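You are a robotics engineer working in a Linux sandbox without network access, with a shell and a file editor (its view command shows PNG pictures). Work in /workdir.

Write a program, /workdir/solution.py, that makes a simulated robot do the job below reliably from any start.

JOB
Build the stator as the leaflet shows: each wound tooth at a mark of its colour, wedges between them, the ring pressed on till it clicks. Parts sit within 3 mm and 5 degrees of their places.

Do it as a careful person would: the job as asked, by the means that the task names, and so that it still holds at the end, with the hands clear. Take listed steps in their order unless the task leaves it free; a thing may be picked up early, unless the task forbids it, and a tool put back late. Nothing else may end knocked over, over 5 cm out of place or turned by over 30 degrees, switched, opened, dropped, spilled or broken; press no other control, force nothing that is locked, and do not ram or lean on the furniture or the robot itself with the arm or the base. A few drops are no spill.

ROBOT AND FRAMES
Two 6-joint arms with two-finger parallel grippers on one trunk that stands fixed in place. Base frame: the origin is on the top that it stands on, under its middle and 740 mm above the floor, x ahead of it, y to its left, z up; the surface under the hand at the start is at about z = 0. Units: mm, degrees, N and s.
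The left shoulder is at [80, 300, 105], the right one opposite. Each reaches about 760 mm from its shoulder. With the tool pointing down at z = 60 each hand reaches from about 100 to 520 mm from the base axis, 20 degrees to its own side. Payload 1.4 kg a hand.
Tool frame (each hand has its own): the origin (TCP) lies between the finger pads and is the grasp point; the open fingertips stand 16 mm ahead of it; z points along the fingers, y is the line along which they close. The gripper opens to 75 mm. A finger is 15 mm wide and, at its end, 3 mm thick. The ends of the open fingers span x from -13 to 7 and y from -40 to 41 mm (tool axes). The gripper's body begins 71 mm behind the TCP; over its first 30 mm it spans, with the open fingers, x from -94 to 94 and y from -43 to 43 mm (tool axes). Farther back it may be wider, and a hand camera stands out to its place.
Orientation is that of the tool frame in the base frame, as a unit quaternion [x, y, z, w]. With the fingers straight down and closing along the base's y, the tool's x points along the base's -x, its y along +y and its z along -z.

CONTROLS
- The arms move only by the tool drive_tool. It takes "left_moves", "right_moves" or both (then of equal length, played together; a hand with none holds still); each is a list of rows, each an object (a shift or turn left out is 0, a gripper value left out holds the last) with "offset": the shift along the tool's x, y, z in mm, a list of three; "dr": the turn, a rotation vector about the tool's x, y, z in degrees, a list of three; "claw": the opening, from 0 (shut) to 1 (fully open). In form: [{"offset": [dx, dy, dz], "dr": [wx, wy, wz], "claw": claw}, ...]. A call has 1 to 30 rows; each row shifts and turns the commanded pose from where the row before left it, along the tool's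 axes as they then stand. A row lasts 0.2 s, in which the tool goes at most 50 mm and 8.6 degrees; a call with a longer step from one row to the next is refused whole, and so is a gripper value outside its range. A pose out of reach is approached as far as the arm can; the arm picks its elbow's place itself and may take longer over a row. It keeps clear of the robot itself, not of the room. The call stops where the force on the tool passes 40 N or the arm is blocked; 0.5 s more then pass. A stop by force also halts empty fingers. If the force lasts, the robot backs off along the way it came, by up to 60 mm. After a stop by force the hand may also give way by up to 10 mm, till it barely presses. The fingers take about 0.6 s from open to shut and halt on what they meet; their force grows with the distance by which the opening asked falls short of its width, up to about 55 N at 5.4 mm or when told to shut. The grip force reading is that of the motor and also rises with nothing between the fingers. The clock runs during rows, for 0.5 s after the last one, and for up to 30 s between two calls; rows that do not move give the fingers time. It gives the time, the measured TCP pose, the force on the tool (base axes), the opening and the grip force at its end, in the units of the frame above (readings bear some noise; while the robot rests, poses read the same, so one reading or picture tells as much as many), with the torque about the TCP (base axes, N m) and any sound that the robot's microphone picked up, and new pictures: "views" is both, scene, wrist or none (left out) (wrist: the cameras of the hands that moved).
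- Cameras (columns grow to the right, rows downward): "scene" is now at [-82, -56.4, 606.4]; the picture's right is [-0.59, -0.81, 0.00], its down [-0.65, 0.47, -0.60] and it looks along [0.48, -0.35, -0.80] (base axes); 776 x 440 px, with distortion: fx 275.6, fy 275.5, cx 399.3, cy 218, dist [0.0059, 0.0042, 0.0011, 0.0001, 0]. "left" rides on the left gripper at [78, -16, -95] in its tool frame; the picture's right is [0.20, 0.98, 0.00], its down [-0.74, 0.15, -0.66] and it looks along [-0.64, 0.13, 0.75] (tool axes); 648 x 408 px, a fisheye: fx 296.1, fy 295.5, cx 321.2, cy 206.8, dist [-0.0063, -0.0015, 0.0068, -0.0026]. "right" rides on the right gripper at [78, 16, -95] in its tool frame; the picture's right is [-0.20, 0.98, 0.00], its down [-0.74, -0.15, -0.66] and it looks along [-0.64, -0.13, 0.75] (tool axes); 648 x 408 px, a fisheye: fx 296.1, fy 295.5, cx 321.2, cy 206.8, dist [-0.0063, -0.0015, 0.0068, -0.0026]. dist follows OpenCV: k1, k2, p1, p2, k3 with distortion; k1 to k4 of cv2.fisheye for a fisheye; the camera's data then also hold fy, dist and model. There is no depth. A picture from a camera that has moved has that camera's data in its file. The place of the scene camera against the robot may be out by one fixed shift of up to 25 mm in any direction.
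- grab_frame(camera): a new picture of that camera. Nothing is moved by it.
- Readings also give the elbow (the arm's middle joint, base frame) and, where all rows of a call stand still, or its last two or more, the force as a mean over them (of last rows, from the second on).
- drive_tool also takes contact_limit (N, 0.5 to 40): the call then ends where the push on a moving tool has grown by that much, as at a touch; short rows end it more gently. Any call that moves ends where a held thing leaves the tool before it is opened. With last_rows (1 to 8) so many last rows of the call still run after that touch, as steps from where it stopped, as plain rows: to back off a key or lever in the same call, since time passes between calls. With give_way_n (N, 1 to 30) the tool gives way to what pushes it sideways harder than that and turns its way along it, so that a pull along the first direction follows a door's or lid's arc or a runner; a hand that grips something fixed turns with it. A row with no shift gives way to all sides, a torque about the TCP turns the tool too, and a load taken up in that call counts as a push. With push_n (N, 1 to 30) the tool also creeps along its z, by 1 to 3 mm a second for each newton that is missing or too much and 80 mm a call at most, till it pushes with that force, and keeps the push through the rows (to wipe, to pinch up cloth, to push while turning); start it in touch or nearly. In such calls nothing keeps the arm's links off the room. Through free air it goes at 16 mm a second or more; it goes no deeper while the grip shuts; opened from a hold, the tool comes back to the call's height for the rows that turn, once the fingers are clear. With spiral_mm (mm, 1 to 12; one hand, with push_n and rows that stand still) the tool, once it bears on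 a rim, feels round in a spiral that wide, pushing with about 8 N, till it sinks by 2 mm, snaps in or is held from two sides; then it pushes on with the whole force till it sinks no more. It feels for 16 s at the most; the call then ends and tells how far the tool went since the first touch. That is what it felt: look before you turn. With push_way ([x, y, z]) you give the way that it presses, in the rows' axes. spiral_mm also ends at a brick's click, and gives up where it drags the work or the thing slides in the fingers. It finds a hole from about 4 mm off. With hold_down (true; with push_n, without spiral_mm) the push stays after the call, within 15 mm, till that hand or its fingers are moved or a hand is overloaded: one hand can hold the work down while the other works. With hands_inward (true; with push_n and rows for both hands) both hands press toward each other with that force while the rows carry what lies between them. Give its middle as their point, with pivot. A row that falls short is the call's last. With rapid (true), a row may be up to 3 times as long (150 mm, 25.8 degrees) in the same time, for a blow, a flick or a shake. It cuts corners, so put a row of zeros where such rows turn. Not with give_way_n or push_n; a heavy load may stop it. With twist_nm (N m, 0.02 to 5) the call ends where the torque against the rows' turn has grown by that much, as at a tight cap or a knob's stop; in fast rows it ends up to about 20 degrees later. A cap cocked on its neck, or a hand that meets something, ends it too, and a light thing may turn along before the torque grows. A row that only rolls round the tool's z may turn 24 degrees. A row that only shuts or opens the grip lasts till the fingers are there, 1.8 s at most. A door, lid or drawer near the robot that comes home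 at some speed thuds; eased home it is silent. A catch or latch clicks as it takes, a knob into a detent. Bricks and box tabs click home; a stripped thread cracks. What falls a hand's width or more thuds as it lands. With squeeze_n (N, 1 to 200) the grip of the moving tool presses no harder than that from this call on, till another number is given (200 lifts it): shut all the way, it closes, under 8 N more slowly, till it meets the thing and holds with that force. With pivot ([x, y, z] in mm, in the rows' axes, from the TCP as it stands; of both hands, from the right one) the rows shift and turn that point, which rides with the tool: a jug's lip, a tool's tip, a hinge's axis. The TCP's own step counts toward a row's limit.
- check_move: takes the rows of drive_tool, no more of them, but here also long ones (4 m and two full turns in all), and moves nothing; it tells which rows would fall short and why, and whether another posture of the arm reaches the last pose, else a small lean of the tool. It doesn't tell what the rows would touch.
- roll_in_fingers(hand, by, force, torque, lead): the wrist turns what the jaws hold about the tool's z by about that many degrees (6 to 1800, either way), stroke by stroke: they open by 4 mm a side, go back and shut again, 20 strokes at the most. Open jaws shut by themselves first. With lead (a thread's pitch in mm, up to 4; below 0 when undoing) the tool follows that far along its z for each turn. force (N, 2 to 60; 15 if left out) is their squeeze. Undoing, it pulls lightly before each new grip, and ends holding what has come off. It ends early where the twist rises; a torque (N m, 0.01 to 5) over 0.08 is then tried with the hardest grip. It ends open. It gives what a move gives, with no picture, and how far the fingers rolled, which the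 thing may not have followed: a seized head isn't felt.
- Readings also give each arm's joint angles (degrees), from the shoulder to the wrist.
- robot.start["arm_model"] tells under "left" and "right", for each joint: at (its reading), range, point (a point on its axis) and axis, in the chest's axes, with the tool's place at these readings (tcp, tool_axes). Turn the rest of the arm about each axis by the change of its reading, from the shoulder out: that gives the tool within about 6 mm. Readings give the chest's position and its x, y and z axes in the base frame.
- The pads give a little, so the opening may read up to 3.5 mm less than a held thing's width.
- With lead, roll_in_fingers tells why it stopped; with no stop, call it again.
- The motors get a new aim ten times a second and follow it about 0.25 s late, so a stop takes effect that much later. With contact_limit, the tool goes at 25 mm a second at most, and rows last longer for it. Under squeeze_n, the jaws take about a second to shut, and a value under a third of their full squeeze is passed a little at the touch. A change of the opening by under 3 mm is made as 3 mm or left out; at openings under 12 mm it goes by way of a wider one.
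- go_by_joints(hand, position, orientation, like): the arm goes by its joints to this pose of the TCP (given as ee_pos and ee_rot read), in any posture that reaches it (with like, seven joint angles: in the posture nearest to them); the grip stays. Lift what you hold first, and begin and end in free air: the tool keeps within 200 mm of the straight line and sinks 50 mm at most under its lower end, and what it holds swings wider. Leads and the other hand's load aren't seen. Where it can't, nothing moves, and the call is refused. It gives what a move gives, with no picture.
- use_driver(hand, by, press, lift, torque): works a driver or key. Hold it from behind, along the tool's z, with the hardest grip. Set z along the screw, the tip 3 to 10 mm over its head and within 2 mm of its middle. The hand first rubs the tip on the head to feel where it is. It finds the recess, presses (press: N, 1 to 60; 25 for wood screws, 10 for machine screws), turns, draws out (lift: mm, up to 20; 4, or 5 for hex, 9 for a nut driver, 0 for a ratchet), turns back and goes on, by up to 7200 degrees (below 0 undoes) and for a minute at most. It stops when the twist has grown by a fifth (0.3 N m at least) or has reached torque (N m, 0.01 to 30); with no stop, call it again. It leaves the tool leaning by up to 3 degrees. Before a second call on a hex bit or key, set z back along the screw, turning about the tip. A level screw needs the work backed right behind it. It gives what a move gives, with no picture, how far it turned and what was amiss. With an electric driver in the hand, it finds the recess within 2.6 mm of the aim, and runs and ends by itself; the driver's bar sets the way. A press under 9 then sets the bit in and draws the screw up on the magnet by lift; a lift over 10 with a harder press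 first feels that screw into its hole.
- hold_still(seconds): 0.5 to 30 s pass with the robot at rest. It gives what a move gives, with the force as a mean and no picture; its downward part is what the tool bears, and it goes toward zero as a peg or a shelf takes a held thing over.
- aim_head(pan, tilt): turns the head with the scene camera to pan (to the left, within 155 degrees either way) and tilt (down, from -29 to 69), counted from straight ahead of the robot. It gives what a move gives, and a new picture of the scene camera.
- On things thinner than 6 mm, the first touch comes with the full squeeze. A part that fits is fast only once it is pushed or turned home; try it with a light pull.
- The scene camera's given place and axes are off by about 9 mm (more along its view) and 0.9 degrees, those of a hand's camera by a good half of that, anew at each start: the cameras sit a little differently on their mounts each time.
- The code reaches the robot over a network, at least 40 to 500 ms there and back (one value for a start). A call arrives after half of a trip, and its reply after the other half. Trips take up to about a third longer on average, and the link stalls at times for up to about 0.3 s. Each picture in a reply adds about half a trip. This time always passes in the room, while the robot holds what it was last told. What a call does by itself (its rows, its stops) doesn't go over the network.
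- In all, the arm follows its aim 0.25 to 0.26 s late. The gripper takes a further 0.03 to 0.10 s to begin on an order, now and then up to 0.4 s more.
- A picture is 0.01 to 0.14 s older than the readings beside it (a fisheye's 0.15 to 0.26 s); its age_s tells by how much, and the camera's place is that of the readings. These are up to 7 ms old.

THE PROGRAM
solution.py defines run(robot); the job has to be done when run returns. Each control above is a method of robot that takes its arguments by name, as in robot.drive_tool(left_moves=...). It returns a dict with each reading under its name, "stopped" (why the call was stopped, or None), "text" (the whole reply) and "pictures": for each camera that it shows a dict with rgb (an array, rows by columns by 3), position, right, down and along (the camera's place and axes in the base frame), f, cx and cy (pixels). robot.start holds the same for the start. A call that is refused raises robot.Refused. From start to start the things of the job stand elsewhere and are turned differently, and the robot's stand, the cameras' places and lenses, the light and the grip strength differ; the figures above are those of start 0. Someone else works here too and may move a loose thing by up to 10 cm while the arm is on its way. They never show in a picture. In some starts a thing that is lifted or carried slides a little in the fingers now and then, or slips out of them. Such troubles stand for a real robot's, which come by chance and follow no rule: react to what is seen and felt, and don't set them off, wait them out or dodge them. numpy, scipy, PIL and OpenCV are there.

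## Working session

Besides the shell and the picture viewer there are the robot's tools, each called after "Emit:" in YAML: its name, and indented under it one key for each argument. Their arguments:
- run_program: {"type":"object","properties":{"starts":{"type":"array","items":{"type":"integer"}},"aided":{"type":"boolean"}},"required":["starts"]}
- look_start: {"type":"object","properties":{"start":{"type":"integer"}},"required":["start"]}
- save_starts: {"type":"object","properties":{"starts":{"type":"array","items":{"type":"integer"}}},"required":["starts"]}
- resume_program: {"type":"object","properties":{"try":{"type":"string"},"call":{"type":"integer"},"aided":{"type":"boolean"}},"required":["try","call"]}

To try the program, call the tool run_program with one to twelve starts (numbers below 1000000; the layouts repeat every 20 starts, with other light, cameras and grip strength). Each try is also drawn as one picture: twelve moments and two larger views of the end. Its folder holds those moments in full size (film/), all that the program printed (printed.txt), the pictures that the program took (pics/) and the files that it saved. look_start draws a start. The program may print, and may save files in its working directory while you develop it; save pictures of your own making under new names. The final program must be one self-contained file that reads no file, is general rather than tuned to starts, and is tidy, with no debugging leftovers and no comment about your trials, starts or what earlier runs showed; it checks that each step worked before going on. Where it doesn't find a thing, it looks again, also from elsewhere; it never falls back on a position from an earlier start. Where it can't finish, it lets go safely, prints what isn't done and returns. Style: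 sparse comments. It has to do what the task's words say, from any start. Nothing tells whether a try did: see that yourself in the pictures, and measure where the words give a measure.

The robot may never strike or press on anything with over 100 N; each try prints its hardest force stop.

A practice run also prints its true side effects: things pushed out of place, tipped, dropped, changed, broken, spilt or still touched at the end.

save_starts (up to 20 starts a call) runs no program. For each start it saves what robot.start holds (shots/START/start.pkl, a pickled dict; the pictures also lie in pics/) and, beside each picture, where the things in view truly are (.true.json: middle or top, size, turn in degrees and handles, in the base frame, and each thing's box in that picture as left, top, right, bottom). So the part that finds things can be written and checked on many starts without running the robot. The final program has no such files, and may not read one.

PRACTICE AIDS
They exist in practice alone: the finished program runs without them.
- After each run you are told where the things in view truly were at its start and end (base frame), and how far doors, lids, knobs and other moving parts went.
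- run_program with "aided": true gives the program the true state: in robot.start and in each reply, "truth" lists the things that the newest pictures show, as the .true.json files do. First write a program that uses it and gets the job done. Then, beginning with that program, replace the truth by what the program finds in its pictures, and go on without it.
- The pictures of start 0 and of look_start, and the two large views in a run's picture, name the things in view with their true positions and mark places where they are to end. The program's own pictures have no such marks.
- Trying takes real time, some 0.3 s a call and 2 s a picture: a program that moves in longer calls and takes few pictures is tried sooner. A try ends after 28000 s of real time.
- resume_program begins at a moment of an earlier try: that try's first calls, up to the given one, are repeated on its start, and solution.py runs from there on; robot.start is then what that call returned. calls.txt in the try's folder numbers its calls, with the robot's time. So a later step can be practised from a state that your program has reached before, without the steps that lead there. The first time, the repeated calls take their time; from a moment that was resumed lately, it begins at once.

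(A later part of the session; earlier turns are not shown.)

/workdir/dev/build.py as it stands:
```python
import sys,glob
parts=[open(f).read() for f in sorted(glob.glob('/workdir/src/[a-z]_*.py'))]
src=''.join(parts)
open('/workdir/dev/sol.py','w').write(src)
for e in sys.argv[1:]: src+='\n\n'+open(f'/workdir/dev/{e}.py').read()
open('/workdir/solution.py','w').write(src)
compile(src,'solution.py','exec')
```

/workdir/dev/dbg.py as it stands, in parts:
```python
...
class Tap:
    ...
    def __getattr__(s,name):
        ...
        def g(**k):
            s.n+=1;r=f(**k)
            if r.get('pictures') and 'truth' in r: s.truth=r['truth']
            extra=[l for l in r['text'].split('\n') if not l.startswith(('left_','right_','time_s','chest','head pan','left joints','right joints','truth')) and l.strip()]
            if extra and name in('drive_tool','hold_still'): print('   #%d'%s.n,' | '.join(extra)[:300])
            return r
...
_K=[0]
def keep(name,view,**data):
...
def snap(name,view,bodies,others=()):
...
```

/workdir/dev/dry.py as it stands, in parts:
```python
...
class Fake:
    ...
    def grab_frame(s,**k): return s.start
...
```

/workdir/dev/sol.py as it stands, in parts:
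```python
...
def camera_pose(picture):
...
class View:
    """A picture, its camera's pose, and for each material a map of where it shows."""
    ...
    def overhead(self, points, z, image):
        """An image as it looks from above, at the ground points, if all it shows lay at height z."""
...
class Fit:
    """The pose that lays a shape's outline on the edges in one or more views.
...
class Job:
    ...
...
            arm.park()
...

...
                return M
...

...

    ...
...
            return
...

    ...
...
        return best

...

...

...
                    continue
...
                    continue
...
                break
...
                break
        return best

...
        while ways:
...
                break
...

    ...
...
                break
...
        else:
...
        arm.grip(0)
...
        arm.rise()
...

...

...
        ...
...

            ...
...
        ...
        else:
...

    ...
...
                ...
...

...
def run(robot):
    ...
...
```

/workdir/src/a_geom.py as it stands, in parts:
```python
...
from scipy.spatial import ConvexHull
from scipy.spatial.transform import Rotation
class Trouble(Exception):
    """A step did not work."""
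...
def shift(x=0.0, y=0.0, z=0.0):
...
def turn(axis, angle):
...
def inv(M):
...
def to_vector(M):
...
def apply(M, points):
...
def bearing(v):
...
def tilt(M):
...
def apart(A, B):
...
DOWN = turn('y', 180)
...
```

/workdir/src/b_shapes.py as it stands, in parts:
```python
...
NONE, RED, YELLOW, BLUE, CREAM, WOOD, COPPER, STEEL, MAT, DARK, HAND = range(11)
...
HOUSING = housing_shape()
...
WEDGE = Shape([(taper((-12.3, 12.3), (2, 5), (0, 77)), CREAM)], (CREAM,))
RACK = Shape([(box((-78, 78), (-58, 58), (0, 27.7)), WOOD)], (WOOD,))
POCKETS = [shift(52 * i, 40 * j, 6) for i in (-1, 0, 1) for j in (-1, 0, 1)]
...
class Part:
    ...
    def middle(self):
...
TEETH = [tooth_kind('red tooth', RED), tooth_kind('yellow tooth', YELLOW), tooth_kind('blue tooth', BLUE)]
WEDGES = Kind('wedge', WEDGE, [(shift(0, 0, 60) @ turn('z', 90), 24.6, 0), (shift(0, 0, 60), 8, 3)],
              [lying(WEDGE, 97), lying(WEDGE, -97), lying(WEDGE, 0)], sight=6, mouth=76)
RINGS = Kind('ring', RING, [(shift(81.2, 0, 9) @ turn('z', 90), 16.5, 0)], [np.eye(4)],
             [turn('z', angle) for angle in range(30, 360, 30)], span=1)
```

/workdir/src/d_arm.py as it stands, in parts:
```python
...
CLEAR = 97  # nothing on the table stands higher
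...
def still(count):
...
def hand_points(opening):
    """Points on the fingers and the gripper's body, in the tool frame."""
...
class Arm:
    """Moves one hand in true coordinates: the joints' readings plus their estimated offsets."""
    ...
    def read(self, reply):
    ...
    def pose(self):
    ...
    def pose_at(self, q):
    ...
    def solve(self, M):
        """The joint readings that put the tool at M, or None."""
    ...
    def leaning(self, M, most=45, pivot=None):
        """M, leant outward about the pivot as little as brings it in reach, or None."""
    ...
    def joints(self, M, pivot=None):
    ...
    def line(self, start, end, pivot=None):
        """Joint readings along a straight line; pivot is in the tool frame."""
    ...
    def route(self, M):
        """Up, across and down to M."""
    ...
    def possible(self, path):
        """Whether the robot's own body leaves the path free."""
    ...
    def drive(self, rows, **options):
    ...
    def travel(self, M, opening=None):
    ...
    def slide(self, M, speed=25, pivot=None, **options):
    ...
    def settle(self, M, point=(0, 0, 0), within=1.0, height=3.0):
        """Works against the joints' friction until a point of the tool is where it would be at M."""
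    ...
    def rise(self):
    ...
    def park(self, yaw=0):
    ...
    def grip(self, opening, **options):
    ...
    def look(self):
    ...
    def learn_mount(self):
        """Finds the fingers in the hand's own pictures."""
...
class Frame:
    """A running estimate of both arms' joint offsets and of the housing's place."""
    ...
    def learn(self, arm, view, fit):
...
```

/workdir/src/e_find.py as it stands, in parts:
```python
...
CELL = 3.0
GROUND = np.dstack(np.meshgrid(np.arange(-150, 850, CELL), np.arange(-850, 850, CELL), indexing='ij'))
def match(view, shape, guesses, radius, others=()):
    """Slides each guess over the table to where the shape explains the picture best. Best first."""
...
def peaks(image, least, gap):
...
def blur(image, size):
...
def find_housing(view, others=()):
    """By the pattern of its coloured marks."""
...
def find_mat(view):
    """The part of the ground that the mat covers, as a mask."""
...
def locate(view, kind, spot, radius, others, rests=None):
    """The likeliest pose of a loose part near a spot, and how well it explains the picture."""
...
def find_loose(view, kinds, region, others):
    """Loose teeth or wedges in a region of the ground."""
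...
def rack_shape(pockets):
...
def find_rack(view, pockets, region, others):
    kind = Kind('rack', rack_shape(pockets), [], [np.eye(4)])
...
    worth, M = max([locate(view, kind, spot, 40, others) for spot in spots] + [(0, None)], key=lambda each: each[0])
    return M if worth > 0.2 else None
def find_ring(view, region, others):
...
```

```bash
cd /workdir; python - <<'E'
s=open('src/e_find.py').read()
s=s.replace("""    spots = itertools.islice(peaks(blur(view.overhead(GROUND, 25, view.maps[WOOD]), 30) * region, 0.15, 120), 3)
""","""    wood = blur(view.overhead(GROUND, 25, view.maps[WOOD]) * region, 30) * (blur(np.float32(region), 40) > 0.7)
    spots = itertools.islice(peaks(wood, 0.15, 120), 3)
""")
open('src/e_find.py','w').write(s)
E
cat > src/f_plan.py <<'E'


# ---------------------------------------------------------------- planning

PAD = shift(3, 0, -10)  # from the middle of the pads to the TCP
POLE = np.array([-10.0, 0])


class Seat:
    """A place in the housing's frame."""

    def __init__(self, kind, pose):
        self.kind, self.pose, self.filled = kind, pose, False


class Pick:
    """One way to take a part; hold is the part's pose in the tool frame once the fingers have squared it."""

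    def __init__(self, cost, arm, tool, hold, opening, width):
        self.cost, self.arm, self.tool, self.hold, self.opening, self.width = cost, arm, tool, hold, opening, width


def room(points, obstacles):
    return min([15] + [shape.distance(apply(inv(M), points)) for shape, M in obstacles])


def crowding(arm, M):
    """How far the gripper reaches into the space round the arm's base or the camera's pole."""
    points = apply(M, hand_points(50))[:, :2]
    return max(0, 62 - np.linalg.norm(points - arm.base[:2], axis=1).min(), 25 - np.linalg.norm(points - POLE, axis=1).min())


def strain(q):
    return max(0, abs(q[5]) - 104) / 2


def picks(arms, part, obstacles, plain=False):
    """Ways to take a part, cheapest first."""
    upright = abs(part.pose[2, 2]) > 0.9
    swings = (0,) if plain else (0, 10, -10, 20, -20, 30, -30) if upright else (50, -50, 56, -56, 62, -62, 90, -90)
    skews = (0, 5, -5) if plain else (0, 5, -5, 10, -10, 15, -15, 20, -20)
    near = [(shape, M) for shape, M in obstacles if apart(M, part.pose) < shape.radius + part.kind.shape.radius + 170]
    found = []
    for twin, (frame, width, cost), flip, swing in itertools.product(part.kind.twins, part.kind.grips, (0, 180), swings):
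        pads = part.pose @ twin @ frame @ turn('z', flip) @ turn('y', swing) @ DOWN
        if pads[2, 2] > -0.7:
            continue
        points = hand_points(width + 15)
        pads = shift(z=max(0, 1.5 - apply(pads @ PAD, points[:40])[:, 2].min())) @ pads
        for arm in arms:
            for skew in skews:
                tool = pads @ turn('x', skew) @ PAD
                q = arm.solve(tool)
                if q is None or crowding(arm, tool) > 8 or apply(tool, points[-110:])[:, 2].min() < 8:
                    continue
                gap = min(room(apply(tool @ shift(z=-back), points), near) for back in (0, 20, 40))
                if gap > -5:
                    total = (cost + (abs(swing) / 5 if upright else 0) + abs(skew) / 3 + skew ** 2 / 25 + strain(q)
                             + max(0, 5 - gap) ** 2 / 3 + crowding(arm, tool))
                    found.append(Pick(total, arm, tool, inv(pads @ PAD) @ part.pose, width + 15, width))
                    if gap > 5 and crowding(arm, tool @ shift(z=-30)) == 0:
                        break
    return sorted(found, key=lambda pick: pick.cost)


def placing(arm, kind, hold, place):
    """The cheapest way to bring a held part into a place in the housing: its cost and the hold to go by."""
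    best = np.inf, None
    for twin in kind.twins:
        goal = shift(z=kind.mouth - apply(place, kind.nose)[2]) @ place
        tool = goal @ inv(hold @ twin)
        leant = arm.leaning(tool, 14, apply(goal, kind.nose)) if tool[2, 2] < -0.5 else None
        if leant is not None:
            lean = tilt(leant @ inv(tool))
            cost = lean / 2 + max(0, lean - 4) ** 2 / 1.5 + strain(arm.solve(leant)) + crowding(arm, leant)
            if cost < best[0]:
                best = cost, hold @ twin
    return best
E
cat > src/g_job.py <<'E'


# ---------------------------------------------------------------- the job

class Job:
    def __init__(self, robot):
        self.robot, self.arms = robot, [Arm(robot, 'left'), Arm(robot, 'right')]
        self.frame, self.rack, self.free, self.known = None, None, None, []
        self.loose, self.pockets = [], list(POCKETS)
        self.steps = [[Seat(kind, turn('z', 40 * k) @ shift(58.2, 0, 8)) for k in range(first, 9, 3)]
                      for first, kind in enumerate(TEETH)]
        self.steps.append([Seat(WEDGES, turn('z', 20 + 40 * k) @ shift(58, 0, 8)) for k in range(9)])
        self.steps.append([Seat(RINGS, shift(z=54))])

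    # ------------------------------------------------------------ what is where

    @property
    def housing(self):
        return self.frame.housing()

    def stator(self, housing=None, skip=None):
        housing = self.housing if housing is None else housing
        return [(seat.kind.shape, housing @ seat.pose) for step in self.steps for seat in step
                if seat.filled and seat is not skip]

    def bodies(self, skip=None):
        rack = [] if self.rack is None else [(RACK, self.rack)]
        return ([(HOUSING, self.housing)] + self.stator() + rack
                + [(part.kind.shape, part.pose) for part in self.loose if part is not skip])

    def move_rack(self, M):
        self.rack = M
        for part in self.loose:
            if part.pocket is not None:
                part.pose = M @ part.pocket

    def scene(self):
        picture = self.robot.grab_frame(camera='scene')['pictures']['scene']
        return View(picture, camera_pose(picture))

    def prepare(self):
        for arm in self.arms:
            arm.learn_mount()
            arm.park()
        fit = find_housing(self.scene())
        if fit.score < 0.3:
            raise Trouble('the housing is not in sight')
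        self.frame = Frame(self.arms, fit.pose)
        self.acquaint(min(self.arms, key=lambda arm: np.linalg.norm(arm.base - fit.pose[:3, 3])))

    def viewpoint(self, arm, point, roll=0, distance=130):
        """A pose from which the hand's camera sees a point."""
        point = np.array(point, float)
        for back in range(distance, 500, 30):
            M = shift(*point) @ turn('z', bearing(point - arm.base) + roll) @ DOWN @ shift(z=-back)
            M = arm.leaning(M, 60, point)
            if M is not None and M[2, 3] > CLEAR + 35 and not crowding(arm, M):
                return M
        raise Trouble('a place is out of sight')

    def acquaint(self, arm):
        """Learns an arm's joint offsets from how it sees the housing."""
        self.known.append(arm)
        self.use(arm)
        for roll in (-70, 0, 70):
            arm.travel(self.viewpoint(arm, apply(self.housing, (0, 0, 40)), roll, 150), 75)
            view = arm.look()
            fit = find_housing(view, self.stator())
            if fit.score > 0.4:
                self.frame.learn(arm, view, fit)

    def use(self, arm):
        for other in self.arms:
            if other is not arm:
                other.park()
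        if arm not in self.known:
            self.acquaint(arm)
        return arm

    def survey(self):
        for arm in self.arms:
            arm.park()
        view = self.scene()
        fit = find_housing(view, self.stator())
        if fit.score > 0.25:
            view.camera = shift(*self.housing[:3, 3] - fit.pose[:3, 3]) @ view.camera
        region = find_mat(view) & (np.linalg.norm(GROUND - self.housing[:2, 3], axis=2) > 95)
        others = [(HOUSING, self.housing)] + self.stator()
        self.free = view.overhead(GROUND, 0, view.maps[MAT]) > 0.3
        wanted = [step[0].kind for step in self.steps if not all(seat.filled for seat in step)]
        self.loose = find_loose(view, [kind for kind in TEETH if kind in wanted], region, others)
        self.loose += filter(None, [find_ring(view, region, others)])
        rack = find_rack(view, self.pockets, region, others)
        if rack is not None:
            if self.rack is not None and rack[:3, 0] @ self.rack[:3, 0] < 0:
                rack = rack @ turn('z', 180)
            self.loose += [Part(WEDGES, None, pocket) for pocket in self.pockets]
            self.move_rack(rack)

    def inspect(self, arm, part):
        """Brings a part's pose up to date from the hand's camera."""
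        view = arm.look()
        if part.pocket is None:
            worth, M = locate(view, part.kind, part.middle, 35, self.bodies(part))
            note('inspect', view, part, worth, M)
            if worth < 0.2:
                self.loose.remove(part)
                raise Trouble(f'the {part.kind.name} is not where it was')
            part.pose = M
            return
        others = [(HOUSING, self.housing)] + self.stator()
        shape = rack_shape(self.pockets)
        guess = match(view, shape, [self.rack @ turn('z', yaw) for yaw in (0, -6, 6)], 40, others)[0][1]
        fit = Fit([(view, shape)], guess, (10, 10, 4, 1, 1, 5), others)
        if fit.score < 0.35:
            raise Trouble('the rack is not where it was')
        self.move_rack(fit.pose)
        fits = [Fit([(view, WEDGE)], part.pose @ turn('z', yaw), (2, 2, 1, 1, 1, 3), self.bodies(part), (5, 3, 2))
                for yaw in (0, 180)]
        note('rack', view, part, fit, fits, shape)
        if fits[1].count > fits[0].count:
            part.pocket = part.pocket @ turn('z', 180)
        part.pose = max(fits, key=lambda each: each.count).pose

    # ------------------------------------------------------------ choosing

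    def direct(self, part, seats, ways):
        """The cheapest pick for each seat, with its cost."""
        best = {seat: (np.inf, None) for seat in seats}
        for pick, seat in itertools.product(ways, seats):
            if pick.cost < best[seat][0]:
                cost = pick.cost + placing(pick.arm, part.kind, pick.hold, self.housing @ seat.pose)[0]
                cost += 0 if not pick.arm.parked else 1
                if cost < best[seat][0]:
                    best[seat] = cost, pick
        return best

    def choose(self, seats):
        """The next part and its seat, such that the other parts find seats too."""
        parts = [part for part in self.loose if part.kind is seats[0].kind]
        if not parts:
            raise Trouble(f'no {seats[0].kind.name} in sight')
        costs = np.array([[min(cost, 40) for cost, _ in
                           self.direct(part, seats, picks(self.arms, part, self.bodies(part), True)).values()]
                          for part in parts])
        i, j = min(zip(*linear_sum_assignment(costs)), key=lambda pair: costs[pair])
        return parts[i], seats[j]

    def spots(self, part):
        """Free places on the mat to put a part down, those between the arms first."""
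        gap = cv2.distanceTransform(np.uint8(cv2.medianBlur(np.uint8(self.free), 5)), cv2.DIST_L2, 5) * CELL
        for shape, M in self.bodies(part):
            distance = np.linalg.norm(GROUND - apply(M, shape.middle)[:2], axis=2)
            gap = np.minimum(gap, distance - 0.8 * shape.radius)
        reach = np.array([np.linalg.norm(GROUND - arm.base[:2], axis=2) for arm in self.arms])
        merit = np.minimum(gap, 75) - np.maximum(reach.max(0) - 420, 0) / 12 + 100
        merit *= (gap > 0.8 * part.kind.shape.radius + 10) & (reach.min(0) > 190) & (reach.min(0) < 430)
        return list(itertools.islice(peaks(merit * (GROUND[..., 0] > 140), 1, 60), 12))

    def relay(self, part, seats, ways):
        """The cheapest way to put the part down so that it can be taken anew for a seat."""
        best = np.inf, None, None
        obstacles = self.bodies(part)
        for spot, yaw in itertools.product(self.spots(part), range(0, 360, 30)):
            there = Part(part.kind, shift(*spot) @ turn('z', yaw))
            for pick, twin in itertools.product(ways[:16], part.kind.twins[:2]):
                tool = there.pose @ inv(pick.hold @ twin)
                q = pick.arm.solve(tool) if tool[2, 2] < -0.5 and pick.cost + 14 < best[0] else None
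                if q is None or crowding(pick.arm, tool):
                    continue
                points = apply(tool, hand_points(pick.opening))
                if points[:, 2].min() < 5 or room(points, obstacles) < 8:
                    continue
                then = min(cost for cost, _ in self.direct(there, seats, picks(self.arms, there, obstacles, True)).values())
                if pick.cost + strain(q) + 14 + then < best[0]:
                    best = pick.cost + strain(q) + 14 + then, pick, there.pose
                break
            if best[0] < ways[0].cost + 18:
                break
        return best

    def plan(self, part, seat, seats):
        """A pick, and where it leads: a seat, or a pose on the table."""
        ways = picks(self.arms, part, self.bodies(part))
        while ways:
            options = self.direct(part, seats, ways)
            goal = min(seats, key=lambda each: options[each][0] + (0 if each is seat else 8))
            cost, pick = options[goal]
            if cost > ways[0].cost + 16 and part.kind is not WEDGES:
                cost, pick, goal = min((cost, pick, goal), self.relay(part, seats, ways), key=lambda each: each[0])
            if pick is None:
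                break
            if not crowding(pick.arm, pick.tool @ shift(z=-30)) + crowding(pick.arm, pick.tool):
                return pick, goal
            arm = self.use(pick.arm)
            if arm.possible(arm.route(self.ready(pick)) + arm.line(self.ready(pick), pick.tool)):
                return pick, goal
            ways.remove(pick)
        raise Trouble(f'no way to bring a {part.kind.name} to its place')

    # ------------------------------------------------------------ handling

    @staticmethod
    def ready(pick):
        back = (CLEAR - 5 - apply(pick.tool, (0, 0, 16))[2]) / -pick.tool[2, 2]
        return pick.arm.pose_at(pick.arm.joints(pick.tool @ shift(z=-back), apply(pick.tool, (0, 0, 16 - back))))

    def take(self, part, seat, seats):
        for looks in range(6):
            pick, goal = self.plan(part, seat, seats)
            arm, ready = pick.arm, self.ready(pick)
            note('plan', part, pick, goal, self)
            change = to_vector(inv(arm.pose) @ ready)
            if looks and np.linalg.norm(change[:3]) < 12 and np.linalg.norm(change[3:]) < 12:
                break
            self.use(arm).travel(ready, min(pick.opening, 75))
            self.inspect(arm, part)
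        else:
            raise Trouble(f'the {part.kind.name} cannot be made out')
        over = pick.tool @ shift(z=-(part.kind.shape.corners @ part.pose[2, :3]).max() - part.pose[2, 3] + pick.tool[2, 3] - 24)
        over = arm.pose_at(arm.joints(over, apply(over, (0, 0, 16))))
        arm.slide(over, opening=min(pick.opening, 75))
        arm.settle(over, (0, 0, 16), 2.0, 5)
        arm.slide(pick.tool, 15)
        arm.settle(pick.tool, (0, 0, 10), 2.0, 2.5)
        arm.grip(0)
        note('grip', arm, pick)
        if abs(arm.width - pick.width) > 5:
            arm.grip(pick.opening)
            raise Trouble(f'the {part.kind.name} was not gripped')
        self.loose.remove(part)
        self.pockets = [each.pocket for each in self.loose if each.pocket is not None] if part.pocket is not None else self.pockets
        arm.held, arm.hold = part, pick.hold
        arm.rise()
        return arm, goal

    def sight(self, arm):
        """Measures the held part and the housing in one picture; returns the housing's pose as the arm sees it."""
        view, shape = arm.look(), arm.held.kind.shape
        others = [(HOUSING, self.housing)] + self.stator()
        held = Fit([(view, shape)], arm.pose @ arm.hold, (3, 3, 4, 3, 3, 3), others)
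        housing = Fit([(view, HOUSING)], self.housing, (5, 5, 5, 0.7, 0.7, 0.7), self.stator() + [(shape, held.pose)])
        note('sight', view, arm, held, housing, self)
        if held.score < 0.3:
            raise Trouble(f'the {arm.held.kind.name} has slipped')
        arm.hold = inv(arm.pose) @ held.pose
        return housing.pose if housing.score > 0.4 else self.housing

    def insert(self, arm, seat):
        kind = seat.kind
        arm.hold = placing(arm, kind, arm.hold, self.housing @ seat.pose)[1]

        def aim(housing, height, inward=0.0):
            """The tool's pose with the part's nose at that height."""
            goal = housing @ seat.pose @ shift(-inward, 0, height - apply(seat.pose, kind.nose)[2])
            return arm.pose_at(arm.joints(goal @ inv(arm.hold), apply(goal, kind.nose)))

        def nose():
            return apply(arm.hold, kind.nose)

        def depth(housing):
            return kind.mouth - apply(inv(housing) @ arm.pose, nose())[2]

        top = CLEAR - 4 + kind.nose[2]
        arm.travel(aim(self.housing, top))
        housing = self.sight(arm)
        for _ in range(3):
            if kind is not WEDGES:
                arm.settle(aim(housing, top - 6, 1.5), nose(), 1.5, 5)
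            arm.slide(aim(housing, kind.mouth + 8, 0.5), 15, nose())
            arm.settle(aim(housing, kind.mouth + 7, 0.5), nose(), 1.5)
            housing = self.sight(arm)
            arm.settle(aim(housing, kind.mouth + 7), nose(), 0.8, 4)
            spare = apply(inv(arm.hold), hand_points(arm.width))[:, 2].min() - kind.nose[2]
            arm.slide(aim(housing, max(kind.mouth + 2 - spare, apply(seat.pose, kind.nose)[2])), 6, nose())
            note('down', depth(housing), spare, arm, housing, seat)
            if depth(housing) < 7:
                arm.drive(still(3), push_n=8, spiral_mm=4, push_way=(-arm.pose[2, :3]).tolist())
                arm.lag = np.zeros(6)
                note('spiral', depth(housing), spare, arm, housing, seat)
            if depth(housing) > 7:
                break
            arm.slide(aim(housing, top), 15, nose())
        else:
            raise Trouble(f'the {kind.name} does not go in')
        self.release(arm, 9)
        seat.filled = True
        self.confirm(arm, seat)

    def release(self, arm, wider):
        arm.grip(arm.width + wider)
        arm.held = None
        arm.slide(arm.pose @ shift(z=-25), pivot=(0, 0, 16))
        arm.rise()

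    def confirm(self, arm, seat):
        view = arm.look()
        housing = Fit([(view, HOUSING)], self.housing, (5, 5, 5, 0.7, 0.7, 0.7), self.stator())
        others = [(HOUSING, housing.pose)] + self.stator(housing.pose, seat)
        fits = [Fit([(view, seat.kind.shape)], housing.pose @ shift(z=up) @ seat.pose, (1.5, 1.5, 5, 1.5, 1.5, 3), others, (5, 3, 2))
                for up in (0, 8, 16, 24)]
        note('confirm', view, housing, fits, seat, self)
        if housing.score > 0.5:
            self.frame.learn(arm, view, housing)

    def put_down(self, arm, M):
        part = arm.held
        arm.hold = min((arm.hold @ twin for twin in part.kind.twins[:2]), key=lambda hold: (M @ inv(hold))[2, 2])
        arm.travel(arm.pose_at(arm.joints(shift(z=40) @ M @ inv(arm.hold))))
        self.sight(arm)
        arm.slide(shift(z=6) @ M @ inv(arm.hold), 15)
        arm.slide(shift(z=-5) @ M @ inv(arm.hold), 5)
        part.pose = arm.pose @ arm.hold
        part.pose = shift(*part.pose[:2, 3]) @ turn('z', bearing(part.pose[:, 0]))
        self.loose.append(part)
        self.release(arm, 16)

    def fill(self, step):
        for _ in range(3 * len(step) + 4):
            seats = [seat for seat in step if not seat.filled]
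            if not seats:
                return
            try:
                part, seat = self.choose(seats)
                arm, goal = self.take(part, seat, seats)
                if isinstance(goal, Seat):
                    self.insert(arm, goal)
                else:
                    self.put_down(arm, goal)
            except Trouble as trouble:
                print(trouble)
                if any(arm.held for arm in self.arms):
                    raise
                self.survey()
        raise Trouble(f'not every {step[0].kind.name} is in place')

    def build(self):
        self.prepare()
        self.survey()
        note('survey', self)
        for step in self.steps[:4]:
            self.fill(step)


def run(robot):
    job = Job(robot)
    try:
        job.build()
    except Trouble as trouble:
        print('Not done:', trouble)
    for arm in job.arms:
        arm.park()
E
sed -i 's/^from scipy.spatial import ConvexHull/from scipy.optimize import linear_sum_assignment\nfrom scipy.spatial import ConvexHull/' src/a_geom.py
cat >> dev/dbg.py <<'E'
ROB=[None];T0=_tm.time()
def f1(v): return '['+' '.join('%.1f'%x for x in np.ravel(v))+']'
def note(tag,*a):
    rb=ROB[0];o=''
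    if tag=='inspect':
        view,part,worth,M=a;o='%.2f'%worth
        if M is not None:
            o+=' %s yaw %.0f tilt %.0f moved %.0f'%(f1(M[:3,3]),bearing(M[:,0]),tilt(M),apart(M,part.pose));snap(tag,view,[(part.kind.shape,M)])
        else: snap(tag,view,[])
    elif tag=='rack':
        view,part,fit,fits,shape=a;o='%.2f %s wedge %s'%(fit.score,f1(to_vector(fit.pose)),' '.join('%.2f/%d'%(f.score,f.count) for f in fits));snap(tag,view,[(shape,fit.pose)]);keep(tag,view,rack=fit.pose,part=part.pose)
    elif tag=='plan':
        part,pick,goal,job=a;o='%s %s %s w%.0f cost %.1f roll %.0f tilt %.0f -> %s'%(part.kind.name,f1(part.middle[:2]),pick.arm.hand,pick.width,pick.cost,pick.arm.solve(pick.tool)[5],tilt(pick.tool@DOWN),'seat %.0f'%bearing(goal.pose[:,0]) if isinstance(goal,Seat) else 'table '+f1(goal[:2,3]))
        if o.split(']')[-1][:9]==_K[-1]: return
    elif tag=='grip':
        arm,pick=a;o='w %.1f off %s'%(arm.width,f1(to_vector(inv(pick.tool)@arm.pose)[:3]))
    elif tag=='sight':
        view,arm,held,housing,job=a;o='%.2f %.2f dhold %s dH %s'%(held.score,housing.score,f1(to_vector(inv(arm.pose@arm.hold)@held.pose)),f1(to_vector(inv(job.housing)@housing.pose)[:3]));snap(tag,view,[(arm.held.kind.shape,held.pose),(HOUSING,housing.pose)],job.stator(housing.pose))
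        if arm.held.kind not in TEETH: keep(tag,view,held=held.pose,housing=housing.pose,tool=arm.pose,width=arm.width)
    elif tag in('down','spiral'):
        d,spare,arm,H,seat=a;e=inv(H@seat.pose)@arm.pose@arm.hold;o='depth %.1f of %.1f nose %s rot %s F %s'%(d,spare-2,f1((apply(e,seat.kind.nose)-seat.kind.nose)[:2]),f1(to_vector(e)[3:]),f1(arm.reply[arm.hand+'_ft_force']))
    elif tag=='confirm':
        view,H,fits,seat,job=a;b=max(fits,key=lambda f:f.score);o='%.2f %s at %s'%(H.score,' '.join('%.2f'%f.score for f in fits),f1(to_vector(inv(H.pose@seat.pose)@b.pose)));snap(tag,view,[(seat.kind.shape,b.pose),(HOUSING,H.pose)],job.stator(H.pose,seat));keep(tag,view,housing=H.pose,seat=seat.pose)
        t=near(rb,job.housing@seat.pose,seat.kind.name.split()[0])
        if t: o+=' TRUE z %s dyaw %.0f tilt %s'%(t['centre'][2],(t['yaw']-bearing((job.housing@seat.pose)[:,0])+180)%360-180,t['tilt'])
    elif tag=='survey':
        job,=a;o=' '.join('%s%s'%(p.kind.name[:3],f1(p.middle[:2])) for p in job.loose if p.pocket is None)+' rack %s'%(job.rack is not None and f1(job.rack[:2,3]))+' state '+f1(job.frame.state)
    else: o=' '.join(f1(x) if isinstance(x,np.ndarray) else '%.2f'%x if isinstance(x,float) else str(x) for x in a)
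    print('#%d s%d %.0fs %s %s'%(rb.n,_K[0],_tm.time()-T0,tag,o),flush=True)
_run=run
def run(robot):
    ROB[0]=Tap(robot);_run(ROB[0])
E
python dev/build.py dbg
```

```text
(no output)
```

Emit:
run_program:
  starts: [16]
  aided: true

```text
start 16: the program crashed; ended at 146 s after 117 calls; force stops 0; side effects: tooth2 is still touched; picture: runs/012_start16/film.png
truly, at the start (base frame, mm): red wound tooth middle [284.0, 59.0, 34.0], turned 25.0 degrees; yellow wound tooth middle [160.0, 271.0, 34.0], turned -31.0 degrees; blue wound tooth middle [494.0, 158.0, 34.0], turned 5.0 degrees; red wound tooth middle [155.0, 114.0, 34.0], turned 37.0 degrees; yellow wound tooth middle [294.0, 274.0, 34.0], turned -7.0 degrees; blue wound tooth middle [476.0, 298.0, 34.0], turned -14.0 degrees; red wound tooth middle [265.0, 177.0, 34.0], turned -175.0 degrees; yellow wound tooth middle [462.0, 225.0, 34.0], turned -15.0 degrees; blue wound tooth middle [385.0, 138.0, 34.0], turned 12.0 degrees; cream spacer wedge middle [160.0, -189.0, 45.0], turned -61.0 degrees; cream spacer wedge middle [186.0, -234.0, 45.0], turned -61.0 degrees; cream spacer wedge middle [211.0, -280.0, 45.0], turned -61.0 degrees; cream spacer wedge middle [195.0, -169.0, 45.0], turned -61.0 degrees; cream spacer wedge middle [221.0, -215.0, 45.0], turned -61.0 degrees; cream spacer wedge middle [246.0, -260.0, 45.0], turned -61.0 degrees; cream spacer wedge middle [230.0, -150.0, 45.0], turned -61.0 degrees
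truly, at the end (base frame, mm): red wound tooth middle [384.0, -111.0, 42.0], turned -60.0 degrees; yellow wound tooth middle [141.0, 266.0, 113.0], turned -33.0 degrees; blue wound tooth middle [494.0, 158.0, 34.0], turned 5.0 degrees; red wound tooth middle [384.0, -9.0, 42.0], turned 60.0 degrees; yellow wound tooth middle [294.0, 274.0, 34.0], turned -7.0 degrees; blue wound tooth middle [476.0, 298.0, 34.0], turned -14.0 degrees; red wound tooth middle [297.0, -60.0, 42.0], turned -179.0 degrees; yellow wound tooth middle [462.0, 225.0, 34.0], turned -15.0 degrees; blue wound tooth middle [385.0, 138.0, 34.0], turned 12.0 degrees; cream spacer wedge middle [160.0, -189.0, 45.0], turned -61.0 degrees; cream spacer wedge middle [186.0, -234.0, 45.0], turned -61.0 degrees; cream spacer wedge middle [211.0, -280.0, 45.0], turned -61.0 degrees; cream spacer wedge middle [195.0, -169.0, 45.0], turned -61.0 degrees; cream spacer wedge middle [221.0, -215.0, 45.0], turned -61.0 degrees; cream spacer wedge middle [246.0, -260.0, 45.0], turned -61.0 degrees; cream spacer wedge middle [230.0, -150.0, 45.0], turned -61.0 degrees
 -79.0]
#78 s12 75s inspect 0.54 [305.6 138.1 -2.1] yaw -171 tilt 0 moved 6
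#78 s12 75s plan red tooth [305.0 138.2] left w38 cost 0.0 roll -42 tilt 0 -> seat 120
#82 s12 77s grip w 38.1 off [-0.7 1.7 -0.3]
#85 s13 81s sight 0.82 0.88 dhold [0.2 -1.2 -0.6 -0.3 0.0 -0.1] dH [-3.9 0.1 1.5]
#88 s14 83s sight 0.84 0.86 dhold [0.1 -0.0 0.3 0.1 0.1 -0.2] dH [-4.9 1.5 0.2]
#93 s14 87s down depth 16.0 of 16.9 nose [0.1 0.5] rot [0.1 -0.1 -0.3] F [-0.5 1.0 -2.1]
#96 s16 90s confirm 0.88 0.81 0.80 0.62 0.43 at [-0.8 0.1 -0.5 -0.1 -0.2 0.9] TRUE z 42.0 dyaw 0 tilt 0
#96 s16 90s plan yellow tooth [180.8 277.0] left w38 cost 0.0 roll -90 tilt 0 -> seat 40
#98 s17 92s inspect 0.54 [155.3 273.9 -1.4] yaw -30 tilt 1 moved 25
#101 s17 93s plan yellow tooth [156.2 273.3] left w38 cost 4.7 roll 49 tilt 12 -> seat 40
#103 s18 97s inspect 0.52 [152.7 277.8 -2.2] yaw -30 tilt 1 moved 5
#107 s18 98s plan yellow tooth [154.0 277.2] left w38 cost 9.0 roll 40 tilt 21 -> seat 40
#109 s19 100s inspect 0.58 [151.2 276.7 -1.9] yaw -30 tilt 1 moved 2
#113 s19 100s plan yellow tooth [152.6 276.3] left w38 cost 9.8 roll 39 tilt 22 -> seat 40
#116 s19 103s grip w 38.1 off [-0.0 -2.1 0.4]
   #117 left hand out of reach, approached as far as the arm can: row 8 (row 8: the arm would meet the robot's body; short by 4.0 mm and 5.0 degrees)
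a pose is out of reach
Not done: a pose is out of reach
Traceback (most recent call last):
  File "solution.py", line 1293, in run
    ROB[0]=Tap(robot);_run(ROB[0])
                      ~~~~^^^^^^^^
  File "solution.py", line 1227, in run
    arm.park()
    ~~~~~~~~^^
  File "solution.py", line 611, in park
    self.rise()
    ~~~~~~~~~^^
  File "solution.py", line 605, in rise
    path = self.climb(self.pose)
  File "solution.py", line 525, in climb
    path = self.line(M, shift(z=CLEAR - low[2]) @ M, apply(inv(M), low)) if low[2] < CLEAR - 8 else []
           ~~~~~~~~~^^^^^^^^^^^^^^^^^^^^^^^^^^^^^^^^^^^^^^^^^^^^^^^^^^^^
  File "solution.py", line 520, in line
    return [self.joints(M, None if pivot is None else apply(M, pivot)) for M in poses]
            ~~~~~~~~~~~^^^^^^^^^^^^^^^^^^^^^^^^^^^^^^^^^^^^^^^^^^^^^^^
  File "solution.py", line 505, in joints
    raise Trouble('a pose is out of reach')
<run_path>.Trouble: a pose is out of reach
```

```bash
cd /workdir; ls; ls src dev runs | head -100; wc -l src/*.py
```

```text
a.png
dev
pics
runs
shots
solution.py
src
start0
dev:
__pycache__
a.png
b.png
ba.py
base.py
build.py
dbg.py
dry.py
fitfinger.py
h.pkl
kin0.py
layouts.pkl
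lm.py
m.py
m0.png
m12.png
m16.png
m4.png
m8.png
models0.py
mont.py
mount.pkl
plot.py
sol.py
t.pkl
t.py
t_leaf.py
t_scene.py
tv.pkl
u.py
vis.py
x_ins.py
x_servo.py

runs:
002_start1
003_start16
004_start15
005_start16
006_start1
006_start11
006_start13
006_start16
006_start19
006_start4
006_start6
006_start9
007_start9
008_start9
009_start16
010_start16
011_start16
012_start16

src:
a_geom.py
b_shapes.py
c_vision.py
d_arm.py
e_find.py
f_plan.py
g_job.py
  101 src/a_geom.py
  155 src/b_shapes.py
  168 src/c_vision.py
  236 src/d_arm.py
  137 src/e_find.py
   78 src/f_plan.py
  352 src/g_job.py
 1227 total
```

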